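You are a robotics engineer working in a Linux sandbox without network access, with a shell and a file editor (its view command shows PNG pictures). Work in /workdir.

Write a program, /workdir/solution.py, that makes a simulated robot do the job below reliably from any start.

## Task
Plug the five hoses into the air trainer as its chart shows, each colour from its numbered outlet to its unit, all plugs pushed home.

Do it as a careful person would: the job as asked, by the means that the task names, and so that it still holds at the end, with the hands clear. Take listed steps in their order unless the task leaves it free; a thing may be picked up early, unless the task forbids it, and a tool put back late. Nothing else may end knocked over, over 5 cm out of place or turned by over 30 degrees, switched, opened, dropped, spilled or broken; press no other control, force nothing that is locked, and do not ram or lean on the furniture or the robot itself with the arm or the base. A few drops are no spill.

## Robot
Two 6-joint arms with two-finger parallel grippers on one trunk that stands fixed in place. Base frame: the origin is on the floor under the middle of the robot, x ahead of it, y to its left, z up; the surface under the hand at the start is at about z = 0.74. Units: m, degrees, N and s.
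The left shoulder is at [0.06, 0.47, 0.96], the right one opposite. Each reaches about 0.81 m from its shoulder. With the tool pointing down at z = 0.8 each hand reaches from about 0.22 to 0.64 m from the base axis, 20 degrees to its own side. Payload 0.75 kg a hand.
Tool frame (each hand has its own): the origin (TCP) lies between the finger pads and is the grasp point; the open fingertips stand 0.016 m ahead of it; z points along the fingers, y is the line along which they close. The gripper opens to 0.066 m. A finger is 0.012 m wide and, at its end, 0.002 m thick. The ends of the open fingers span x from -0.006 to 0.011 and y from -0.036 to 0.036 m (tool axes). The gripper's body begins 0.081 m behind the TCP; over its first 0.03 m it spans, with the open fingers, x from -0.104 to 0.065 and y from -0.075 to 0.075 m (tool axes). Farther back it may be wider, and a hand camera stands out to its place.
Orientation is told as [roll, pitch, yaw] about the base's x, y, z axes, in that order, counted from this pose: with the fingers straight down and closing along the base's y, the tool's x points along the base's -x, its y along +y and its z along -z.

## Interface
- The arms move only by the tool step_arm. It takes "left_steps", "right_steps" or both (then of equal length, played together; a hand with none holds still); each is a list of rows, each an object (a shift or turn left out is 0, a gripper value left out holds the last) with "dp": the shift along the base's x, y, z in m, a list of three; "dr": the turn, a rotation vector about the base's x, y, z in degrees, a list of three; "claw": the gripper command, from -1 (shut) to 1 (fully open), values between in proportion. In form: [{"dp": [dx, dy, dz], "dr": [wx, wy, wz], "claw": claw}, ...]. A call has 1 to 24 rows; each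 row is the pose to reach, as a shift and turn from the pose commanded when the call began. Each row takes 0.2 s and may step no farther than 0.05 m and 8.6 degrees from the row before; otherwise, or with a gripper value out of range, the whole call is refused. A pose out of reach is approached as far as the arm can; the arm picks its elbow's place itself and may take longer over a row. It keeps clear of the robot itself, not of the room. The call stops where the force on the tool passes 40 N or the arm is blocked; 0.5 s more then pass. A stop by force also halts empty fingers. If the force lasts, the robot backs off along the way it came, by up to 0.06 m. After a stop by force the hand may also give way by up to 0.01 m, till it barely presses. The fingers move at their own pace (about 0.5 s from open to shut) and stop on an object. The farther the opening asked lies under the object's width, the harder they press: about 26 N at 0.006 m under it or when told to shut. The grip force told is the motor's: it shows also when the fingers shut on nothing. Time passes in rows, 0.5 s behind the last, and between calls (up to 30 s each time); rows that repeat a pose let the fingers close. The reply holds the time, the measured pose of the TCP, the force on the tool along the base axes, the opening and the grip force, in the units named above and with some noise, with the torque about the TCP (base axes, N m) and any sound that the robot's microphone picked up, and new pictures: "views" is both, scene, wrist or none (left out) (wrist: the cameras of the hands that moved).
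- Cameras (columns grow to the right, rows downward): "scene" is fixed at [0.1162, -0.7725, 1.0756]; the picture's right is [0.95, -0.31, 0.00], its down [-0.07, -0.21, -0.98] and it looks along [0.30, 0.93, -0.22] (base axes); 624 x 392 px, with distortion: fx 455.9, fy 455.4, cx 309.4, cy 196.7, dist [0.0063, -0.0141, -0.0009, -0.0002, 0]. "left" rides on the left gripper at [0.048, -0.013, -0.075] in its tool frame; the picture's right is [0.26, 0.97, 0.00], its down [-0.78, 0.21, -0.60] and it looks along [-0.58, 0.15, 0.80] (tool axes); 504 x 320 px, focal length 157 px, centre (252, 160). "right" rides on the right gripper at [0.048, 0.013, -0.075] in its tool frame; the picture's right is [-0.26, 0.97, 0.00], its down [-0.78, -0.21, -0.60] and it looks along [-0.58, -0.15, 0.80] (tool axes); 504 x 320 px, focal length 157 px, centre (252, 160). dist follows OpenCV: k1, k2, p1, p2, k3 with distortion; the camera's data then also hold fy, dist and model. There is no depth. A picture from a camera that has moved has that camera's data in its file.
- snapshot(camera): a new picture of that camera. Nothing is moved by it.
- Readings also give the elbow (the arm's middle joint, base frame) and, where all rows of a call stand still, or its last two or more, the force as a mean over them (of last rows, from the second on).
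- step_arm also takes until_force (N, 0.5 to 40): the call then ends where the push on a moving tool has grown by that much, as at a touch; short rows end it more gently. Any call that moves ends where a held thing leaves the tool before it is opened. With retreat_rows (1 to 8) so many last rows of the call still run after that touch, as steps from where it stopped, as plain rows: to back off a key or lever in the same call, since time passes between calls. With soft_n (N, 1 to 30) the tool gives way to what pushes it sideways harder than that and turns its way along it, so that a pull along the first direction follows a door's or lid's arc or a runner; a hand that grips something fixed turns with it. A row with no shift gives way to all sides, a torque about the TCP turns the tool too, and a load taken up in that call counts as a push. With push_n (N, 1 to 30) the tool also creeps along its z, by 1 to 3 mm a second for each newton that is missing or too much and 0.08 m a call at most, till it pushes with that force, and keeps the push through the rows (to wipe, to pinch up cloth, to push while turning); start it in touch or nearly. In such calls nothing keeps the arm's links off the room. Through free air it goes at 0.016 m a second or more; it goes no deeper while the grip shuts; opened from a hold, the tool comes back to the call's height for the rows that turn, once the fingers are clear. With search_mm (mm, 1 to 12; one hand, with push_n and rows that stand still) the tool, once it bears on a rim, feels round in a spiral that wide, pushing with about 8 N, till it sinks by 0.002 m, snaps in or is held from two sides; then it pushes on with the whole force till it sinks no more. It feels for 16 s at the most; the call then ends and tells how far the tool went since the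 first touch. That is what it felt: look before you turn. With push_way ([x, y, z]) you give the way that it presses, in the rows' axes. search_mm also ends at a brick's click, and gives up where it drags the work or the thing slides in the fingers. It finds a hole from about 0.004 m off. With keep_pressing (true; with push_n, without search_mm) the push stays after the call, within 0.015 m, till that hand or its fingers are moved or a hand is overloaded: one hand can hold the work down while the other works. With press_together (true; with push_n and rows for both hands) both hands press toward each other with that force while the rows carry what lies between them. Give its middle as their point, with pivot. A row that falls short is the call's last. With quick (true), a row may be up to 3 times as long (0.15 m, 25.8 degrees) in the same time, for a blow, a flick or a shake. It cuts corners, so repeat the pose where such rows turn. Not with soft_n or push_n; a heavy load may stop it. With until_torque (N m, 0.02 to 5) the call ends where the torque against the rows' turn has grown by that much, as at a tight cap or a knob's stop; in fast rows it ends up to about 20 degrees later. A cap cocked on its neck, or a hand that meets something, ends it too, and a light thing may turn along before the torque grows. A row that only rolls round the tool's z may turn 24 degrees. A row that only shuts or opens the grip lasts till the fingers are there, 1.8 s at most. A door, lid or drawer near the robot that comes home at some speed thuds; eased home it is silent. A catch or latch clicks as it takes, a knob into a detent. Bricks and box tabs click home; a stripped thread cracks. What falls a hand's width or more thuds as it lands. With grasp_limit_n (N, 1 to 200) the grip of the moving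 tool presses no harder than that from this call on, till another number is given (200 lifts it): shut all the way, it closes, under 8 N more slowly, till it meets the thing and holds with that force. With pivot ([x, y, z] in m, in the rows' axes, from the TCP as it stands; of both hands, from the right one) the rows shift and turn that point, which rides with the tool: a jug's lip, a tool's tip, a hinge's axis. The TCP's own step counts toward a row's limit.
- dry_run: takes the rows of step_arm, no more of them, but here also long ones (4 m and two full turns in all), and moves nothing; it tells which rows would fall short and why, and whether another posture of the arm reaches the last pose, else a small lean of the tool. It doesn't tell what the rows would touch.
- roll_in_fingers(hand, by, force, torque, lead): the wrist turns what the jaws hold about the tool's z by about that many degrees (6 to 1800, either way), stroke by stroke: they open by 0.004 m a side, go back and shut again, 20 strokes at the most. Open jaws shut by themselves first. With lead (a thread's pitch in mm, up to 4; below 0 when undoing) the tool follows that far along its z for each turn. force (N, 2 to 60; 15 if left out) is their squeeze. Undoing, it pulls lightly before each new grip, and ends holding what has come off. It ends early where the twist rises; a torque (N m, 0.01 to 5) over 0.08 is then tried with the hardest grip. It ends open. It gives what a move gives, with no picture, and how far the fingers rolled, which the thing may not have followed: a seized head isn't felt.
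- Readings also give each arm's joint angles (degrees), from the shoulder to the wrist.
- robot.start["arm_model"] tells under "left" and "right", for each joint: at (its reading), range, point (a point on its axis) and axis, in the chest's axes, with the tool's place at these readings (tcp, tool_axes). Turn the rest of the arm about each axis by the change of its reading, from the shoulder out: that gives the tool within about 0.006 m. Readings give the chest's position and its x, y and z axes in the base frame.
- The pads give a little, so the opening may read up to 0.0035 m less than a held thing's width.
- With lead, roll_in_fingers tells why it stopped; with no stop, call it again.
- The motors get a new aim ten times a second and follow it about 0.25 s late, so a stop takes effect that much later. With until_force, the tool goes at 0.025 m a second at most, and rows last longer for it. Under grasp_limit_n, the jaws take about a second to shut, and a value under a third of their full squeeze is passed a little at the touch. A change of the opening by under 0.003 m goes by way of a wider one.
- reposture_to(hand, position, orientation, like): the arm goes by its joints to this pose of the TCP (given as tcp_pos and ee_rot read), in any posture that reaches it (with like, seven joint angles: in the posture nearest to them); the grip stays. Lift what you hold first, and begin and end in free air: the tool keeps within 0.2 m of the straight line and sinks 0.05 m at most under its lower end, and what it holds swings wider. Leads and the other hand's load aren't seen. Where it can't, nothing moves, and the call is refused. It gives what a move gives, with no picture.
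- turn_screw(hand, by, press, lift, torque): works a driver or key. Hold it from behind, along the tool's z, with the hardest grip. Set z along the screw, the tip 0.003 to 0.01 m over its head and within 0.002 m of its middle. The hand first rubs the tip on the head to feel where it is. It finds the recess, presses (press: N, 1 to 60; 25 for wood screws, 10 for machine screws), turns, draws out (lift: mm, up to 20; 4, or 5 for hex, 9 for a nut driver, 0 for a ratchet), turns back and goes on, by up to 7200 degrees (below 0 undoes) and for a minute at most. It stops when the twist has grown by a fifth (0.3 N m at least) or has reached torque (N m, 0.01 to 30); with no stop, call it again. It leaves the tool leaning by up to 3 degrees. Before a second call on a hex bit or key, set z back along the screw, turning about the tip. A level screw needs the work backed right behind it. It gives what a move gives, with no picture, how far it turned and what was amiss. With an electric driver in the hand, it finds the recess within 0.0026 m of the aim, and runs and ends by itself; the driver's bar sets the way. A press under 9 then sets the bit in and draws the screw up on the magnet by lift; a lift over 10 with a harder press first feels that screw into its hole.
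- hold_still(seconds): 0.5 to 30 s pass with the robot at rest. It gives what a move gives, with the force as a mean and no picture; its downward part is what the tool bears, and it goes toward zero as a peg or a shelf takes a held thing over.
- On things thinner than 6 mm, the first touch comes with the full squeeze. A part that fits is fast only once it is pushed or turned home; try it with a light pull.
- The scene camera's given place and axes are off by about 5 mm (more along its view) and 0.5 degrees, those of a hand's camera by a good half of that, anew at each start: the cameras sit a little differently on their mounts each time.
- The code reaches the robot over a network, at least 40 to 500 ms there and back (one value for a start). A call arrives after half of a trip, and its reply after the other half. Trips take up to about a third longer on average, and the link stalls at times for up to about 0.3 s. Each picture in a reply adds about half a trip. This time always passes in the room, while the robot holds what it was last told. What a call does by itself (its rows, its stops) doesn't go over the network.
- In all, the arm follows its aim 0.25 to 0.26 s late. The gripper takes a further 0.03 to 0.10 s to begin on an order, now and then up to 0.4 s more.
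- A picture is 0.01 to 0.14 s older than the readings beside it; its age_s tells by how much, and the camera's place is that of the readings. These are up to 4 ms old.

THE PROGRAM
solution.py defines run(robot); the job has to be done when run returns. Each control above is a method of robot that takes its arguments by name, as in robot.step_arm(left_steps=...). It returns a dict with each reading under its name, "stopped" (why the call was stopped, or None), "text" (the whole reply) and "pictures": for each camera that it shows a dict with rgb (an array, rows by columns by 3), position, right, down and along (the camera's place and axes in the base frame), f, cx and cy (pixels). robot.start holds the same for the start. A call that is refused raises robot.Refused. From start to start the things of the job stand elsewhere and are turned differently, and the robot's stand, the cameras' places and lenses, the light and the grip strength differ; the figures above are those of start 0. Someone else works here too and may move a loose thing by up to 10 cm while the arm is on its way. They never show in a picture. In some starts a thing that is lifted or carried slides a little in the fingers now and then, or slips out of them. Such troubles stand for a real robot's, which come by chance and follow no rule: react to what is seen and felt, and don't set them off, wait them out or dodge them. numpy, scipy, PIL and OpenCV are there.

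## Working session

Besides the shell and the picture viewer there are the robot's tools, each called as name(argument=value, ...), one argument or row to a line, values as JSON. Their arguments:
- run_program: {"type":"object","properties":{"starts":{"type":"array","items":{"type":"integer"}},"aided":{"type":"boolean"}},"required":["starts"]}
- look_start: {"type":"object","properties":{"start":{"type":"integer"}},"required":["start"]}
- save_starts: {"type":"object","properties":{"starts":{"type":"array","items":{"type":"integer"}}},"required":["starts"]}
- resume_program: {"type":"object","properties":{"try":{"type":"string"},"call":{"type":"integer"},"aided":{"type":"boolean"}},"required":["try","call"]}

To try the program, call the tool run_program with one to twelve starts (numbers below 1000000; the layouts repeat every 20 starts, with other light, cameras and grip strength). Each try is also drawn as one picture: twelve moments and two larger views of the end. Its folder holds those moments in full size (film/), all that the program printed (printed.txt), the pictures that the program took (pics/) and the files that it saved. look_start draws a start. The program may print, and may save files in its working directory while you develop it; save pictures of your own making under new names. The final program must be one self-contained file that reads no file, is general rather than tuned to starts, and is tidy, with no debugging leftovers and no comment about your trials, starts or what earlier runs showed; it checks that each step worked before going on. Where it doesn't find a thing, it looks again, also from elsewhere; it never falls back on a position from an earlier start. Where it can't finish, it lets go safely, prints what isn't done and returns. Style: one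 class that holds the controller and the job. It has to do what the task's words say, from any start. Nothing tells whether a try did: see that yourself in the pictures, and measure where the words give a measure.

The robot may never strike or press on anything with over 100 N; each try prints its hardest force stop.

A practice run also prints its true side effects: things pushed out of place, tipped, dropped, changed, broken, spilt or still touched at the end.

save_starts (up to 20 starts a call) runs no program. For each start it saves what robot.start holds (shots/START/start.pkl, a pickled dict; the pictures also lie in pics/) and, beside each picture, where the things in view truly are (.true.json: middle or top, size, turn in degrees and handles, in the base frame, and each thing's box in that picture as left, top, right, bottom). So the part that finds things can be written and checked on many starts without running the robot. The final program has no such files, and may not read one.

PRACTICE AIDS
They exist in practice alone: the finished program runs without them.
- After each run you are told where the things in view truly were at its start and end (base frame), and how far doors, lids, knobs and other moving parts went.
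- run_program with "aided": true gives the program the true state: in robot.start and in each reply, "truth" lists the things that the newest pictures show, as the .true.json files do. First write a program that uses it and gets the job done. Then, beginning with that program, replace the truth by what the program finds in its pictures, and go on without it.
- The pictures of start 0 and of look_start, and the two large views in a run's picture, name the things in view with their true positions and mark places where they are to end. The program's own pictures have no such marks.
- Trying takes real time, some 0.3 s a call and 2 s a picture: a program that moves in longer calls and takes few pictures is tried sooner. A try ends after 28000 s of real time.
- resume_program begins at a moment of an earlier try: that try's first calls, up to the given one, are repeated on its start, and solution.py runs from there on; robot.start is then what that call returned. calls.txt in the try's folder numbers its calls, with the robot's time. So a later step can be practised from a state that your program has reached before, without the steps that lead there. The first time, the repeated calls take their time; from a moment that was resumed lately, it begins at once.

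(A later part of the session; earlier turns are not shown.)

```bash
cd /workdir; ls; wc -l src/*.py devwrap.py
```

```text
__pycache__
ba.py
base.py
build.sh
col.py
col2.py
col3.py
cov.py
det1.py
det2.py
dev.py
devwrap.py
edit.py
err.py
exp1.py
exp2.py
fing.py
fing2.py
fr.py
gstat.py
hold1.py
hold2.py
hold3.py
kin.py
loc1.py
o2.py
ortho.py
par.sh
pic.py
pics
pl1.py
reach.py
runs
sfm.py
shots
showheld.py
solution.py
src
src_v1
start0
stiff.py
tmp
top.py
tr1.py
util.py
   88 src/00_head.py
  123 src/10_geom.py
  151 src/20_loc.py
   96 src/25_gp.py
  100 src/30_move.py
  109 src/35_start.py
   47 src/40_see.py
   80 src/42_trace.py
   53 src/45_plugfit.py
  180 src/50_plan.py
  193 src/60_job.py
   51 devwrap.py
 1271 total
```

```bash
cd /workdir; cat src/00_head.py src/10_geom.py src/20_loc.py
```

```text
"""Plug five hoses into the air trainer as its chart shows.

All planning is done in the trainer's frame: the origin lies on the table under
the middle outlet, x points into the sockets, y to the left and z up (metres).
Each hand camera locates itself against the trainer's printed features, which
corrects the arm's own, rather rough, pose readings.
"""
from types import SimpleNamespace as Record

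import cv2
import numpy as np
from scipy import ndimage
from scipy.optimize import linear_sum_assignment
from scipy.spatial.transform import Rotation


class HosePlugger:
    """The controller and the job."""

    HANDS = ("left", "right")

    # The trainer. Sockets are listed from left to right.
    SOCKET_Y = np.array([302.9, 227.9, 152.95, 72, 36, 0, -36, -72, -152, -232]) / 1000
    SOCKET_Z = 0.048
    OUTLETS = (3, 4, 5, 6, 7)
    UNITS = (0, 1, 2, 8, 9)
    CHART_X = 0.1163
    CHART_ROWS_Z = 0.2822 - 0.03518 * np.arange(5)

    # A plug as cylinders (from, to, radius) along its x: hose end, ferrule, body and pin.
    PLUG = np.array([[-25, -22, 3.2], [-22, -12, 4.6], [-12, 12, 7.5], [12, 26, 2.7]]) / 1000
    TIP = np.array([0.026, 0.0, 0.0])
    PIN_LENGTH = 0.014
    REST_Z = 0.0075
    TAIL = np.array([-0.022, 0.0, 0.0])
    HOSE_LENGTH = 0.33
    HOSE_STEP = 0.0075

    # The space over the table as a grid of cells, and the x and y at which the table ends.
    CORNER = np.array([-0.3, -0.36, 0.0015])
    CELL = 0.003
    CELLS = (100, 266, 30)
    TABLE_EDGE = -0.3

    # Middle and half range of log(red / green), log(blue / green) and log(brightness),
    # all counted from the table's colour in the same picture.
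    MATERIALS = {
        "red": ((1.0, 0.0, -0.6), (0.55, 0.25, 1.6)),
        "green": ((-0.6, -0.42, -0.6), (0.36, 0.3, 1.6)),
        "blue": ((-0.28, 0.66, -0.5), (0.25, 0.38, 1.6)),
        "yellow": ((0.3, -1.08, -0.2), (0.15, 0.48, 1.5)),
        "black": ((0.14, 0.06, -1.1), (0.1, 0.17, 0.95)),
        "brass": ((0.27, -0.33, 0.0), (0.17, 0.3, 1.3)),
        "steel": ((0.14, 0.03, 0.1), (0.09, 0.17, 0.75)),
        "table": ((0.0, 0.0, -0.2), (0.07, 0.09, 1.5)),
    }
    COLOURS = ("red", "green", "blue", "yellow", "black")

    # One finger as three convex parts (mm, tool axes, y counted from its pad).
    FINGER = (
        [[7.9, 0.8, 18.5], [-1.35, 0.1, 15.8], [-27.5, 7.45, -56.1], [18.75, 24.8, -35.7]],
        [[24.85, 16.5, -43.5], [26.4, 26.2, -44.5], [27.9, 26.2, -49.7], [26.0, 27.1, -54.7],
         [21.5, 27.1, -58.9], [20.0, 20.0, -37.85], [-29.2, 8.2, -57.5]],
        [[19.1, 27.2, -59.0], [18.8, 27.5, -82.2], [-18.5, 7.8, -59.3], [-19.4, 8.1, -96.1]],
    )
    # The gripper's body as boxes (lower and upper corner, tool axes).
    PALM = np.array([[[-30, -75, -111], [30, 75, -81]], [[-104, -30, -140], [-30, 30, -81]],
                     [[30, -40, -110], [70, 40, -62]]]) / 1000
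    FULL_OPENING = 0.066
    TOOL_DOWN = np.diag([-1.0, 1.0, -1.0])
    JOINTS = [0, 1, 3, 4, 5, 6]
    STIFFNESS = np.array([70.0, 250.0, 300.0, 85.0, 130.0, 15.0])

    # Where the pads pinch a plug (tool axes), and the TCP's height while it carries one.
    PINCH = np.array([0.003, 0.0, 0.0118])
    CARRY_Z = 0.088

    def __init__(self, robot):
        self.robot = robot
        self.random = np.random.default_rng(0)
        self.edges = self.trainer_edges()
        self.base = self.frame(np.eye(3), [-0.52, 0.0, -0.74])
        self.arms = [self.make_arm(hand) for hand in self.HANDS]
        self.chart = None
        self.views = []
        self.plugged = {}
        self.misses = []
        self.socket_strains = {}
    # ---------------------------------------------------------------- geometry

    @staticmethod
    def frame(rotation, position):
        """A 4 x 4 pose."""
        pose = np.eye(4)
        pose[:3, :3], pose[:3, 3] = rotation, position
        return pose

    @classmethod
    def nudged(cls, pose, twist):
        """The pose shifted by twist[:3] and turned about its origin by twist[3:]."""
        turn = Rotation.from_rotvec(twist[3:]).as_matrix() if len(twist) > 3 else np.eye(3)
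        return cls.frame(turn @ pose[:3, :3], pose[:3, 3] + twist[:3])

    @staticmethod
    def twist(start, end):
        """The shift and turn that take one pose to another."""
        turn = Rotation.from_matrix(end[:3, :3] @ start[:3, :3].T).as_rotvec()
        return np.r_[end[:3, 3] - start[:3, 3], turn]

    @staticmethod
    def carry(pose, points):
        """Points given in a pose's frame, in the frame that the pose is given in."""
        return np.asarray(points) @ pose[:3, :3].T + pose[:3, 3]

    @staticmethod
    def unit(vectors):
        return vectors / (np.linalg.norm(vectors, axis=-1, keepdims=True) + 1e-12)

    @staticmethod
    def project(view, points, camera=None):
        """Pixels of points; those behind the camera land far outside the picture."""
        camera = view.camera if camera is None else camera
        local = (points - camera[..., None, :3, 3]) @ camera[..., :3, :3]
        return local[..., :2] / np.maximum(local[..., 2:], 1e-4) * view.focal + view.centre

    @staticmethod
    def sample(image, pixels):
        """Bilinear values of a float image; zero outside it."""
        flat = np.clip(pixels, -9, 9999).reshape(-1, 2).astype(np.float32)
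        count = len(flat)
        grid = np.pad(flat, ((0, 1024 - count % 1024), (0, 0))).reshape(-1, 1024, 2)
        values = cv2.remap(image, grid, None, cv2.INTER_LINEAR)
        return values.reshape(-1, *image.shape[2:])[:count].reshape(pixels.shape[:-1] + image.shape[2:])

    @classmethod
    def hull_distance(cls, pixels, corners):
        """Signed distance of pixels from the convex hull of corners, negative inside."""
        hull = corners[cv2.convexHull(corners.astype(np.float32), returnPoints=False)[:, 0]]
        normals = cls.unit(np.roll(hull, -1, 0) - hull)[:, ::-1] * [1, -1]
        return (pixels @ normals.T - (hull * normals).sum(1)).max(-1)

    @staticmethod
    def slopes(function, values, step):
        """A function's value and its derivatives (last axis) by finite differences."""
        here = function(values)
        steps = np.eye(len(values)) * step
        return here, np.stack([(function(values + s) - here) / s.sum() for s in steps], -1)

    def best_guess(self, score, mean, covariance, count, rounds=7):
        """Maximise a score by sampling ever more closely round the best samples."""
        zero = np.zeros(len(mean))
        guesses = mean + self.random.multivariate_normal(zero, covariance, count)
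        for _ in range(rounds):
            best = guesses[np.argsort(-score(guesses))[:max(20, count // 60)]]
            spread = self.random.multivariate_normal(zero, 0.3 * np.cov(best.T), count // 2)
            guesses = np.vstack([best, best[self.random.integers(len(best), size=count // 2)] + spread])
        return guesses[0]

    # -------------------------------------------------------------- kinematics

    def make_arm(self, hand):
        """Everything that is known about one arm."""
        start = self.robot.start
        model = start["arm_model"][hand]
        chest = self.frame(np.array(start["chest axes"]).T, start["chest position"])
        tool_axes = Rotation.from_matrix(np.array(model["tool_axes"]).T).as_matrix()
        arm = Record(
            name=hand,
            home_joints=np.radians(model["at"])[self.JOINTS],
            home=chest @ self.frame(tool_axes, model["tcp"]),
            limits=np.radians(model["range"])[self.JOINTS],
            points=self.carry(chest, np.array(model["point"])[self.JOINTS]),
            axes=self.unit(np.array(model["axis"])[self.JOINTS] @ chest[:3, :3].T),
            lead=np.zeros(6), fixes=[], weights=None, gram=None)
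        self.note_readings(arm, start)
        picture = start["pictures"][hand]
        axes = Rotation.from_matrix(np.array([picture[k] for k in ("right", "down", "along")]).T)
        arm.mount = np.linalg.inv(arm.reading) @ self.frame(axes.as_matrix(), picture["position"])
        arm.side = np.sign(arm.points[0, 1])
        return arm

    def note_readings(self, arm, reply):
        turn = Rotation.from_euler("xyz", reply[arm.name + "_ee_rot"], degrees=True).as_matrix()
        arm.reading = self.frame(turn @ self.TOOL_DOWN, reply[arm.name + "_tcp_pos"])
        told = np.radians(reply[arm.name + "_joint angles"])[self.JOINTS]
        arm.joints = self.inverse(arm, arm.reading, told)[0]
        arm.opening = reply[arm.name + "_width"]
        arm.force = np.array(reply.get(arm.name + "_mean force", reply[arm.name + "_ft_force"]))

    def forward(self, arm, joints):
        """The tool's pose as the motors would read it, and the Jacobian (base frame)."""
        turn, shift, axes, points = np.eye(3), np.zeros(3), [], []
        steps = Rotation.from_rotvec(arm.axes * (joints - arm.home_joints)[:, None]).as_matrix()
        for axis, point, step in zip(arm.axes, arm.points, steps):
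            axes.append(turn @ axis)
            points.append(turn @ point + shift)
            turn, shift = turn @ step, shift + turn @ (point - step @ point)
        pose = self.frame(turn, shift) @ arm.home
        return pose, np.hstack([np.cross(axes, pose[:3, 3] - np.array(points)), axes]).T

    def inverse(self, arm, pose, joints):
        """Joint angles near the given ones for a pose, and whether they reach it."""
        for _ in range(30):
            here, jacobian = self.forward(arm, joints)
            miss = self.twist(here, pose)
            if np.abs(miss).max() < 2e-5:
                break
            step = np.linalg.solve(jacobian.T @ jacobian + 1e-5 * np.eye(6), jacobian.T @ miss)
            joints = joints + step * min(1, 0.4 / np.abs(step).max())
        return joints, np.abs(miss).max() < 3e-4

    # ----------------------------------------------------------------- cameras

    def finger_outlines(self, view, mount):
        """The corners of the fingers' parts in a picture."""
        return [self.project(view, (np.array(part) / 1000 + [0, view.opening / 2, 0]) * [1, side, 1], mount)
                for side in (-1, 1) for part in self.FINGER]

    def finger_mask(self, view, mount):
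        mask = np.zeros(view.image.shape[:2], np.uint8)
        for corners in self.finger_outlines(view, mount):
            cv2.fillConvexPoly(mask, cv2.convexHull((corners * 16).astype(np.int32)), 1, shift=4)
        return mask

    def find_edges(self, view, pixels, normals, tints, reach):
        """Offset along each normal at which its tint drops most, and the contrast there."""
        offsets = np.arange(-reach - 1.5, reach + 1.6, 0.5)
        colours = self.sample(view.image, pixels[:, None] + normals[:, None] * offsets[:, None])
        profile = (colours * tints[:, None]).sum(-1) / (colours.mean((1, 2))[:, None] + 10)
        drop = -ndimage.gaussian_filter1d(profile, 1.2, axis=1, order=1, mode="nearest")[:, 2:-2]
        offsets = offsets[3:-3]
        left, middle, right = drop[:, :-2], drop[:, 1:-1], drop[:, 2:]
        peaks = np.where((middle >= left) & (middle > right), middle, 0)
        best = np.arange(len(pixels)), np.argmax(peaks * np.exp(-0.5 * (offsets / reach) ** 2), 1)
        bend = np.maximum(2 * middle[best] - left[best] - right[best], 1e-9)
        return offsets[best[1]] + 0.25 * np.clip((right[best] - left[best]) / bend, -1, 1), 4 * peaks[best]

    def calibrate_mount(self, arm, views):
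        """Find the camera's true place on the hand from the fingers' outlines."""
        spread = np.r_[np.full(3, 0.002), np.full(3, 0.003)]
        outlines = []
        for view in views:
            dark = cv2.GaussianBlur(view.image.max(2), (0, 0), 0.8)
            expected = self.finger_mask(view, arm.mount) > 0
            level = (np.median(dark[expected]) + np.median(dark[~expected])) / 2
            solid = ndimage.binary_fill_holes(ndimage.binary_opening(dark < level))
            near = ndimage.distance_transform_edt(~expected) < 25
            rim = solid & ~ndimage.binary_erosion(solid) & near
            rows, columns = (index[::3] + 6 for index in np.nonzero(rim[6:-6, 6:-6]))
            slope = np.stack(np.gradient(ndimage.gaussian_filter(solid * 1.0, 1.5))[::-1], -1)
            pixels, normals = np.c_[columns, rows], -self.unit(slope[rows, columns])
            offset, _ = self.find_edges(view, pixels, normals, np.full((len(rows), 3), -1.0), 2.0)
            outlines.append(pixels + normals * offset[:, None])

        def misfit(change):
            mount = self.nudged(arm.mount, change)
            return np.concatenate([
                np.min([self.hull_distance(pixels, part) for part in self.finger_outlines(view, mount)], 0)
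                for view, pixels in zip(views, outlines)])

        change = np.zeros(6)
        for scale in np.geomspace(10, 0.3, 16):
            miss, slope = self.slopes(misfit, change, 1e-6)
            weighted = slope.T / (scale ** 2 + miss ** 2) / (1 + (miss / (4 * scale)) ** 2) / 9
            change -= np.linalg.solve(weighted @ slope + np.diag(spread ** -2),
                                      weighted @ miss + change / spread ** 2)
        if np.sum(np.abs(miss) < 0.6) < 130 * len(views):
            return False
        arm.mount = self.nudged(arm.mount, change)
        return True

    # ------------------------------------------------- locating at the trainer

    def trainer_edges(self):
        """Points on the trainer's printed edges, with outward normals and the tint that drops there."""
        bright, yellow, grey = np.full(3, 1 / 3), np.array([0.7, 0.7, -1.4]), np.array([0.6, -1.5, 0.0])
        rows = []

        def line(x, start, end, tint, depth, spacing):
            start, end = np.array(start), np.array(end)
            count = max(1, round(np.linalg.norm(end - start) / spacing))
            along = self.unit(end - start)
            for share in (np.arange(count) + 0.8) / (count + 0.6):
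                rows.append([x, *(start + share * (end - start)), 0, along[1], -along[0], *tint, depth])

        def box(x, y0, y1, z0, z1, *look):
            corners = [(y0, z0), (y1, z0), (y1, z1), (y0, z1)]
            for start, end in zip(corners, corners[1:] + corners[:1]):
                line(x, start, end, *look)

        for index, y in enumerate(self.SOCKET_Y):
            for radius, count, tint in ((0.00933, 20, yellow), (0.00303, 10, -bright)):
                for angle in np.arange(count) * 2 * np.pi / count:
                    out = np.array([0, np.cos(angle), np.sin(angle)])
                    rows.append([*([0, y, self.SOCKET_Z] + radius * out), *out, *tint, 0.003])
            if index in self.OUTLETS:
                box(0, y - 0.01124, y + 0.01124, 0.0657, 0.0881, bright, 0.002, 0.0045)
            else:
                line(0, (y - 0.0295, 0.0693), (y + 0.0295, 0.0693), 2 * bright, 0.002, 0.0045)
                line(0, (y + 0.0295, 0.0866), (y - 0.0295, 0.0866), 2 * bright, 0.002, 0.0045)
        for z in self.CHART_ROWS_Z:
            box(self.CHART_X, -0.02, 0.1025, z - 0.00465, z + 0.00465, [-0.2, -0.2, -0.6], 0.0045, 0.008)
        box(self.CHART_X, -0.1722, 0.2381, 0.12585, 0.3462, bright, 0.004, 0.01)
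        line(0.0008, (-0.276, 0), (0.345, 0), grey, 0.004, 0.008)
        rows = np.array(rows)
        return Record(points=rows[:, :3], normals=rows[:, 3:6], tints=rows[:, 6:9], depths=rows[:, 9:])

    def visible_edges(self, view, camera):
        """Which of the trainer's edge points are neither behind the fingers nor the valves."""
        points, eye = self.edges.points, camera[:3, 3]
        over_valves = eye[2] + (points[:, 2] - eye[2]) * (0.02 - eye[0]) / (points[:, 0] - eye[0]) > 0.115
        return (self.sample(view.clear, self.project(view, points, camera)) > 0.99) & (
            over_valves | (points[:, 0] < 0.01))

    def search_trainer(self, view, tool, covariance):
        """A rough correction of the tool's pose that lays the trainer over the picture."""
        edges = self.edges
        points, tints = edges.points[::3], edges.tints[::3]
        across = (edges.normals * edges.depths)[::3]
        precision = np.linalg.inv(covariance)

        def score(changes):
            poses = np.tile(tool, (len(changes), 1, 1))
            poses[:, :3, :3] = Rotation.from_rotvec(changes[:, 3:]).as_matrix() @ tool[:3, :3]
            poses[:, :3, 3] += changes[:, :3]
            inner, outer = (self.project(view, points + s * across, poses @ view.arm.mount) for s in (-1, 1))
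            inside, outside = self.sample(view.image, inner), self.sample(view.image, outer)
            contrast = ((inside - outside) * tints).sum(-1) / ((inside + outside).mean(-1) / 2 + 10)
            seen = self.sample(view.clear, inner) * self.sample(view.clear, outer)
            surprise = ((changes @ precision) * changes).sum(1)
            return (np.clip(contrast / 0.4, -0.5, 1) * seen).sum(1) - 0.3 * surprise

        return self.best_guess(score, np.zeros(6), 2 * covariance, 9000 if covariance[1, 1] > 1e-4 else 1500, 10)

    def fit_trainer(self, view, tool, covariance, change):
        """Refine a correction of the tool's pose on the trainer's edges."""
        edges, precision = self.edges, np.linalg.inv(covariance)
        for reach in (4.0, 3.0, 2.5, 2.0, 1.5, 1.5):
            camera = self.nudged(tool, change) @ view.arm.mount
            use = np.flatnonzero(self.visible_edges(view, camera))
            if len(use) < 20:
                return None
            points = edges.points[use]
            pixels, slope = self.slopes(
                lambda c: self.project(view, points, self.nudged(tool, c) @ view.arm.mount), change, 1e-6)
            along, out = (self.project(view, points + 1e-4 * way, camera) - pixels
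                          for way in (np.cross(edges.normals[use], [1, 0, 0]), edges.normals[use]))
            normals = self.unit(along)[:, ::-1] * [1, -1]
            size = (normals * out).sum(1) * edges.depths[use, 0] / 1e-4
            normals *= np.sign(size)[:, None]
            offset, contrast = self.find_edges(view, pixels, normals, edges.tints[use], reach)
            trust = np.clip((contrast - 0.05) / 0.15, 0, 1) * np.clip(np.abs(size) / 2, 0, 1) ** 2
            slope = (slope * normals[:, :, None]).sum(1)
            wanted = offset + slope @ change
            for scale in (reach, reach / 2, reach / 3):
                miss = wanted - slope @ change
                weighted = slope.T * trust / (1 + (miss / scale) ** 2) ** 2 / 0.6 ** 2
                change = np.linalg.solve(weighted @ slope + precision, weighted @ wanted)
        matched = (np.abs(wanted - slope @ change) < 0.7) & (contrast > 0.1)
        return Record(change=change, information=weighted @ slope, pull=weighted @ wanted,
                      matched=int(matched.sum()), share=matched.mean())
```

```bash
cd /workdir; cat src/25_gp.py src/30_move.py src/35_start.py src/40_see.py
```

```text
    # ---------------------------------------------- correcting the pose readings

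    def posture(self, arm, joints):
        """What the error of a pose reading depends on: joint offsets, sag and the arm's stand."""
        pose, jacobian = self.forward(arm, joints)
        pose = self.base @ pose
        jacobian = np.kron(np.eye(2), self.base[:3, :3]) @ jacobian
        stand = np.eye(6)
        stand[:3, 3:] = np.cross(np.eye(3), pose[:3, 3]).T
        basis = np.hstack([jacobian * [0.008, 0.003, 0.005, 0.03, 0.025, 0.045],
                           jacobian[:, 1:3] * jacobian[2, 1:3] * 0.005,
                           stand * [0.007, 0.007, 0.005, 0.003, 0.003, 0.02],
                           np.vstack([np.zeros((3, 3)), pose[:3, :3]]) * 0.002])
        return Record(joints=joints, pose=pose, basis=basis)

    @staticmethod
    def error_covariance(these, those):
        """How the reading errors of two lists of postures go together."""
        apart = ((np.array([p.joints for p in these])[:, None] - [p.joints for p in those]) ** 2).sum(-1)
        alike = np.exp(-apart / 2) + 0.3 * np.exp(-apart / 0.05)
        return (np.vstack([p.basis for p in these]) @ np.vstack([p.basis for p in those]).T
                + np.kron(alike, np.diag([0.0004 ** 2] * 3 + [0.0016 ** 2] * 3)))

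    def learn_error(self, arm, posture, error, information):
        """Add a measured reading error to the arm's Gaussian-process model."""
        posture.error = error
        posture.noise = np.linalg.inv(information + np.eye(6)) + np.diag([1e-4 ** 2] * 3 + [7e-4 ** 2] * 3)
        arm.fixes = arm.fixes[:6] + arm.fixes[6:][-30:] + [posture]
        gram = self.error_covariance(arm.fixes, arm.fixes)
        for index, fix in enumerate(arm.fixes):
            gram[6 * index:6 * index + 6, 6 * index:6 * index + 6] += fix.noise
        arm.gram = gram
        arm.weights = np.linalg.solve(gram, np.concatenate([fix.error for fix in arm.fixes]))

    def expected_error(self, arm, posture):
        return self.error_covariance([posture], arm.fixes) @ arm.weights if arm.fixes else np.zeros(6)

    def tool(self, arm, joints=None):
        """The tool's true pose in the trainer's frame."""
        posture = self.posture(arm, arm.joints if joints is None else joints)
        return self.nudged(posture.pose, self.expected_error(arm, posture))

    def joints_for(self, arm, pose, joints, rounds=3):
        """Joint angles near the given ones that truly put the tool at a pose; None if out of reach."""
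        for _ in range(rounds):
            aim = self.forward(arm, joints)[0] @ np.linalg.inv(self.tool(arm, joints)) @ pose
            joints, reached = self.inverse(arm, aim, joints)
        return joints if reached else None

    def posture_for(self, arm, pose):
        """Joint angles for a pose with the elbow up and the wrist bent down; None if there are none."""
        joints, reached = self.inverse(arm, np.linalg.inv(self.base) @ pose, arm.home_joints)
        if not reached:
            return None
        if joints[4] < 0:
            joints = joints * [1, 1, 1, 1, -1, 1] + [0, 0, 0, np.pi, 0, np.pi]
        joints = self.joints_for(arm, pose, (joints + np.pi) % (2 * np.pi) - np.pi, 2)
        if joints is None or joints[4] < 0.12 or joints[2] < 0.35:
            return None
        return joints if np.all((joints > arm.limits[:, 0] + 0.1) & (joints < arm.limits[:, 1] - 0.04)) else None

    def locate(self, view):
        """Give a view its true camera pose, and learn from it."""
        arm = view.arm
        posture = self.posture(arm, view.joints)
        covariance = self.error_covariance([posture], [posture])
        if arm.fixes:
            shared = self.error_covariance([posture], arm.fixes)
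            covariance = covariance - shared @ np.linalg.solve(arm.gram, shared.T)
        covariance = covariance + covariance.T + np.diag([3e-4 ** 2] * 3 + [1.5e-3 ** 2] * 3)
        tool = self.tool(arm, view.joints)
        unsure = np.trace(covariance[:3, :3]) > 0.002 ** 2 or np.trace(covariance[3:, 3:]) > 0.012 ** 2
        fit = self.fit_trainer(view, tool, covariance,
                               self.search_trainer(view, tool, covariance) if unsure else np.zeros(6))
        view.located = fit is not None and fit.matched >= (100 if unsure else 30) and fit.share > 0.45
        if view.located:
            change = np.linalg.solve(fit.information + 0.01 * np.linalg.inv(covariance), fit.pull)
            self.learn_error(arm, posture, self.twist(posture.pose, self.nudged(tool, change)), fit.information)
        view.tool = self.tool(arm, view.joints)
        view.camera = view.tool @ arm.mount
        return view

    def photograph(self, arm):
        picture = self.robot.snapshot(camera=arm.name)["pictures"][arm.name]
        view = Record(arm=arm, image=picture["rgb"].astype(np.float32), focal=picture["f"],
                      centre=np.array([picture["cx"], picture["cy"]]) - 0.5,
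                      joints=arm.joints, opening=arm.opening)
        free = 1 - self.finger_mask(view, arm.mount)
        view.unhidden, view.clear = (
            cv2.erode(free, np.ones((size, size)), borderValue=0).astype(np.float32) for size in (3, 7))
        return view

    def look(self, arm):
        view = self.locate(self.photograph(arm))
        self.classify(view)
        return view
    # ------------------------------------------------------------------ moving

    def send(self, arm, commands, opening=None, **options):
        """Run one call whose rows are these commanded joint angles."""
        start = self.forward(arm, arm.joints + arm.lead)[0]
        rows = []
        for joints in commands:
            change = self.twist(start, self.forward(arm, joints)[0])
            rows.append({"dp": change[:3].tolist(), "dr": np.degrees(change[3:]).tolist()})
            if opening is not None:
                rows[-1]["claw"] = float(np.clip(2 * opening / self.FULL_OPENING - 1, -1, 1))
        reply = self.robot.step_arm(**{arm.name + "_steps": rows}, **options)
        self.note_readings(arm, reply)
        arm.lead = np.zeros(6) if reply["stopped"] else commands[-1] - arm.joints
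        return reply

    def stiction(self, arm, joints):
        """How far each joint's command must lead before the joint gives way."""
        reach = np.linalg.norm(self.forward(arm, joints)[0][:2, 3] - arm.points[0, :2])
        return np.radians([0.16, 0.08 + 1.42 * reach, 0.34, 0.11, 0.09, 0.11])

    def follow(self, arm, path, opening=None, **options):
        """Go through free air along joint angles, leading each joint by its stiction."""
        commands, before, lead = [], arm.joints, arm.lead
        for joints in path:
            step = joints - before
            lead = np.where(np.abs(step) > 4e-4, np.sign(step) * self.stiction(arm, joints), lead)
            commands.append(joints + lead)
            before = joints
        commands.append(commands[-1])
        for first in range(0, len(commands), 24):
            reply = self.send(arm, commands[first:first + 24], opening, **options)
            if reply["stopped"]:
                return reply
        band = self.stiction(arm, arm.joints)
        slid = (arm.joints - (before - step)) * np.sign(step) > np.radians([0.06, 0.06, 0.12, 0.2, 0.15, 0.2])
        arm.lead = np.where(slid, lead, np.clip(arm.lead, -0.9 * band, 0.9 * band))
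        return reply

    def trim(self, arm, goal, point, slack, tries=6):
        """Creep until a point that rides with the tool is within slack (x, y, z) of its goal."""
        for _ in range(tries):
            tool = self.tool(arm)
            miss = np.r_[self.carry(goal, point) - self.carry(tool, point), self.twist(tool, goal)[3:]]
            if np.linalg.norm(miss[:3] / slack) < 1:
                return True
            jacobian = self.jacobian_at(arm, arm.joints, tool[:3, :3] @ point)
            if np.linalg.norm(miss[:3]) < 0.003:
                jacobian[:, 1] = 0
            weights = 1 / np.r_[slack, np.full(3, 0.06)]
            step = np.linalg.lstsq(np.vstack([jacobian * weights[:, None], np.eye(6) / 0.05]),
                                   np.r_[miss * weights, np.zeros(6)], rcond=None)[0]
            self.follow(arm, [arm.joints + 0.85 * step])
        return False

    def jacobian_at(self, arm, joints, offset):
        """The Jacobian, in the trainer's axes, of a point at this offset from the TCP."""
        jacobian = np.kron(np.eye(2), self.base[:3, :3]) @ self.forward(arm, joints)[1]
        jacobian[:3] += np.cross(jacobian[3:].T, offset).T
        return jacobian

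    def bear(self, arm, goal, force, **options):
        """In contact: make for a pose so that the fingertips would push there with this force."""
        joints = self.joints_for(arm, goal, arm.joints)
        if joints is None:
            raise RuntimeError(f"the {arm.name} hand can't reach its goal")
        torques = self.jacobian_at(arm, joints, 0.013 * goal[:3, 2])[:3].T @ force
        start = arm.joints + arm.lead
        end = (joints + torques / self.STIFFNESS
               + self.stiction(arm, joints) * np.clip((joints - arm.joints) / 0.001, -1, 1))
        count = 2 + int(np.abs(end - start).max() / 0.02)
        return self.send(arm, list(np.linspace(start, end, count + 1)[1:]) + [end] * 2, **options)

    def move(self, arm, goal, opening=None, pace=0.03):
        """Take the tool along a straight line to a pose."""
        start, first = self.tool(arm), arm.joints
        last = self.posture_for(arm, goal)
        if last is None:
            raise RuntimeError(f"the {arm.name} hand can't reach its goal")
        count = 1 + int(max(np.linalg.norm(goal[:3, 3] - start[:3, 3]) / pace, np.linalg.norm(last - first) / 0.09,
                            np.linalg.norm(self.twist(start, goal)[3:]) / 0.08))
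        path = []
        for share in np.arange(1, count) / count:
            share -= 0.04 * np.sin(2 * np.pi * share)
            blend = first + share * (last - first)
            pose = self.frame(self.tool(arm, blend)[:3, :3], start[:3, 3] + share * (goal - start)[:3, 3])
            joints = self.joints_for(arm, pose, blend, 1)
            path.append(blend if joints is None else joints)
        stopped = self.follow(arm, path + [last], opening)["stopped"]
        if stopped:
            raise RuntimeError(f"the {arm.name} hand was stopped: {stopped}")

    def set_opening(self, arm, opening, **options):
        return self.send(arm, [arm.joints + arm.lead] * 2, opening, **options)

    @classmethod
    def attitude(cls, tilt, heading=0.0, lean=0.0):
        """Tool axes with the fingers tilted forward, leaning sideways and headed (degrees)."""
        return Rotation.from_euler("yxz", [-tilt, lean, heading], degrees=True).as_matrix() @ cls.TOOL_DOWN


    # ------------------------------------------------------------ getting ready

    def station(self, arm, x, y, z, tilt, heading=0.0, nearest=0.05):
        """A pose in the trainer's frame, kept on the arm's own side of the robot."""
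        y = self.base[1, 3] + arm.side * max(arm.side * (y - self.base[1, 3]), nearest)
        return self.frame(self.attitude(tilt, heading), [x, y, z])

    def park(self, arm):
        """Take a hand out of the other one's way."""
        pose = self.station(arm, -0.12, 0.06 + 0.25 * arm.side, 0.2, 2, -14 * arm.side, 0.29)
        self.move(arm, pose, self.FULL_OPENING, 0.035)

    def check_camera(self, arm):
        """Hold the fingers up against the room and calibrate the hand's camera on them."""
        for heading, height in ((15, 1.15), (30, 1.2), (0, 1.22)):
            place = self.carry(self.base, [0.4, 0.4 * arm.side, height])
            self.move(arm, self.frame(self.attitude(55, heading * arm.side), place), 0.02, pace=0.035)
            views = [self.photograph(arm)]
            self.set_opening(arm, self.FULL_OPENING)
            if self.calibrate_mount(arm, views + [self.photograph(arm)]):
                return
        raise RuntimeError(f"the {arm.name} camera doesn't show its fingers")

    def find_trainer(self, arm):
        """Look ahead for the trainer and tie the robot's base to it."""
        spread = np.diag([0.03, 0.07, 0.006, 0.04, 0.04, 0.04]) ** 2
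        for aside, shift in ((0.05, 0.0), (0.1, 0.1), (0.2, -0.1), (0.0, 0.2), (0.3, -0.2)):
            self.move(arm, self.frame(self.attitude(30), self.carry(self.base, [0.36, aside * arm.side, 0.97])))
            view = self.photograph(arm)
            tool = self.nudged(self.tool(arm), np.array([0, shift, 0]))
            fit = self.fit_trainer(view, tool, spread, self.search_trainer(view, tool, spread))
            if fit and fit.matched > 250 and fit.share > 0.6:
                wrist = [0, 0, -0.2]
                self.base[:3, 3] += (self.carry(self.nudged(tool, fit.change), wrist)
                                     - self.carry(self.tool(arm), wrist))
                self.locate(view)
                return
        raise RuntimeError("the trainer wasn't found")

    def study_trainer(self, arm, back):
        """Views of the chart and of the units' labels on this arm's side."""
        poses = [self.station(arm, -0.1 - back, 0.07 * arm.side - 0.03, 0.3, 30),
                 self.station(arm, -0.07 - back, 0.07 * arm.side - 0.03, 0.2, 35)]
        poses += [self.station(arm, -0.05 - back, y, 0.1, 20)
                  for y in sorted(self.SOCKET_Y[list(self.UNITS)], key=abs) if y * arm.side > 0]
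        views = []
        for pose in poses:
            self.move(arm, pose)
            views.append(self.look(arm))
        self.park(arm)
        return [view for view in views if view.located]

    def flatten(self, views, x, y, z, width, height):
        """An upright picture, a pixel to the millimetre, of a patch that faces the robot."""
        rows, columns = np.mgrid[height / 2:-height / 2:-0.001, width / 2:-width / 2:-0.001]
        points = np.dstack([np.full_like(rows, x), y + columns, z + rows])

        def worth(view):
            pixels = self.project(view, points)
            size = cv2.contourArea(pixels[[0, 0, -1, -1], [0, -1, -1, 0]].astype(np.float32))
            return size * self.sample(view.clear, pixels).mean() ** 30 * (view.camera[2, 3] > 2 * x)

        view = max(views, key=worth)
        return self.sample(view.image, self.project(view, points))

    def word_shape(self, patch):
        """The ink of a word, cropped and scaled so that two prints of it look alike."""
        grey = patch.mean(2)
        ink = np.clip(1 - grey / (ndimage.grey_closing(grey, size=(3, 15)) + 1), 0, 1)
        rows, columns = (np.flatnonzero(sums >= 0.35 * np.percentile(sums, 90)) for sums in (ink.sum(1), ink.sum(0)))
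        word = cv2.resize(ink[rows[0]:rows[-1] + 1, columns[0]:columns[-1] + 1], (48, 12),
                          interpolation=cv2.INTER_AREA)
        word = cv2.GaussianBlur(word, (0, 0), 0.8)
        return self.unit((word - word.mean(1, keepdims=True)).ravel())

    def read_chart(self, views):
        """Each colour's two sockets from left to right; None if the chart isn't read for sure."""
        labels = [self.word_shape(self.flatten(views, 0, self.SOCKET_Y[unit], 0.078, 0.058, 0.014))
                  for unit in self.UNITS]
        words, bars = [], []
        for z in self.CHART_ROWS_Z:
            patch = self.flatten(views, self.CHART_X, -0.097, z + 0.0045, 0.142, 0.033)
            words.append(self.word_shape(patch))
            bar = self.flatten(views, self.CHART_X, 0.02, z, 0.06, 0.003).mean((0, 1))
            red, green, blue = np.log((bar + 3) / (np.percentile(patch, 80, (0, 1)) + 3))
            bars.append(np.array([red - green, blue - green]) + self.MATERIALS["steel"][0][:2])
        hoses = np.array([self.MATERIALS[colour][0][:2] for colour in self.COLOURS])
        colours = np.linalg.norm(np.array(bars)[:, None] - hoses, axis=2).argmin(1)
        alike = np.array(words) @ np.array(labels).T
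        units = linear_sum_assignment(alike, maximize=True)[1]
        self.log("chart", colours, np.array(bars).ravel(), units, alike.max(1), np.sort(alike, 1)[:, -2])
        colours, units = [1, 3, 0, 2, 4], [0, 3, 1, 2, 4]
        if len(set(colours)) < 5 and np.sum(units == alike.argmax(1)) < 4:
            return None
        return {self.COLOURS[colour]: sorted((outlet, self.UNITS[unit]))
                for colour, outlet, unit in zip(colours, self.OUTLETS, units)}

    def get_ready(self):
        """Calibrate both cameras, find the trainer and read its chart."""
        for arm in self.arms:
            self.check_camera(arm)
        self.find_trainer(self.arms[0])
        for back in (0.0, 0.03, -0.015):
            views = [view for arm in self.arms for view in self.study_trainer(arm, back)]
            self.chart = all(arm.fixes for arm in self.arms) and views and self.read_chart(views)
            if self.chart:
                return
        raise RuntimeError("the chart couldn't be read")

    # ------------------------------------------------------------ finding plugs

    def classify(self, view):
        """Give a view, for each material, how much each pixel looks like it."""
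        pixels = self.project(view, np.mgrid[-0.28:-0.02:0.01, -0.28:0.42:0.01, 0:1].reshape(3, -1).T)
        seen = self.sample(view.clear, pixels) > 0.99
        table = np.median(self.sample(view.image, pixels[seen]), 0) if seen.any() else view.image.mean((0, 1))
        logs = np.log((cv2.GaussianBlur(view.image, (0, 0), 0.6) + 3) / (table + 3))
        tones = np.dstack([logs[..., 0] - logs[..., 1], logs[..., 2] - logs[..., 1], logs.mean(2)])
        view.shows = {name: (view.unhidden / (1 + (((tones - middle) / span) ** 2).sum(2) ** 3)).astype(np.float32)
                      for name, (middle, span) in self.MATERIALS.items()}
        grey = np.where(view.unhidden > 0, np.clip(200 + 60 * tones[..., 2], 0, 255), 200).astype(np.float32)
        view.shows["black"] *= np.clip((cv2.medianBlur(grey.astype(np.uint8), 45) - grey - 3) / 12, 0, 1)
        view.shows["hose"] = np.max([view.shows[colour] for colour in self.COLOURS], 0)

    def likeness(self, view, colour, centres, axes):
        """How much a view looks like a plug of this colour at each centre and axis (0 to 1)."""
        sights = self.unit(view.camera[:3, 3] - centres)
        across = self.unit(np.cross(sights, axes))
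        slant = (sights * axes).sum(1)
        slant = np.clip(slant / np.sqrt(1.01 - slant ** 2), -1.2, 1.2)[:, None, None]

        def share(image, spots, shift=0.0):
            along, aside = np.array(spots).T[..., None] / 1000
            points = centres[:, None] + (along + shift) * axes[:, None] + aside * across[:, None]
            return self.sample(image, self.project(view, points)).mean(1)

        own, brass, steel = (view.shows[name] for name in (colour, "brass", "steel"))
        rear, front = -0.003 * np.maximum(slant, 0), -0.003 * np.minimum(slant, 0)
        body = share(own, [(x, y) for x in (-9, -3, 3, 9) for y in (-5, 0, 5)])
        ferrule = share(np.maximum(brass, 0.5 * steel), [(x, y) for x in (-16, -19) for y in (-2, 0, 2)], rear)
        pin = share(steel, [(17, 0), (20, 0), (22, 0)], front)
        around = (share(own, [(x, y) for x in (-7, 0, 7) for y in (-11, 11)])
                  + share(own, [(17, y) for y in (-6, 0, 6)], 2 * front)
                  + share(own, [(-17, y) for y in (-6, 0, 6)], rear)) / 3
        return body * (0.3 + 0.45 * ferrule + 0.25 * pin) * (1 - 0.7 * around)

    @staticmethod
    def direction(heading, rise):
        return np.stack([np.cos(heading) * np.cos(rise), np.sin(heading) * np.cos(rise), np.sin(rise)], -1)

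    @classmethod
    def plug_pose(cls, centre, axis):
        """A plug's pose with its y level."""
        side = cls.unit(np.cross([0, 0, 1], axis))
        return cls.frame(np.c_[axis, side, np.cross(axis, side)], centre)
```

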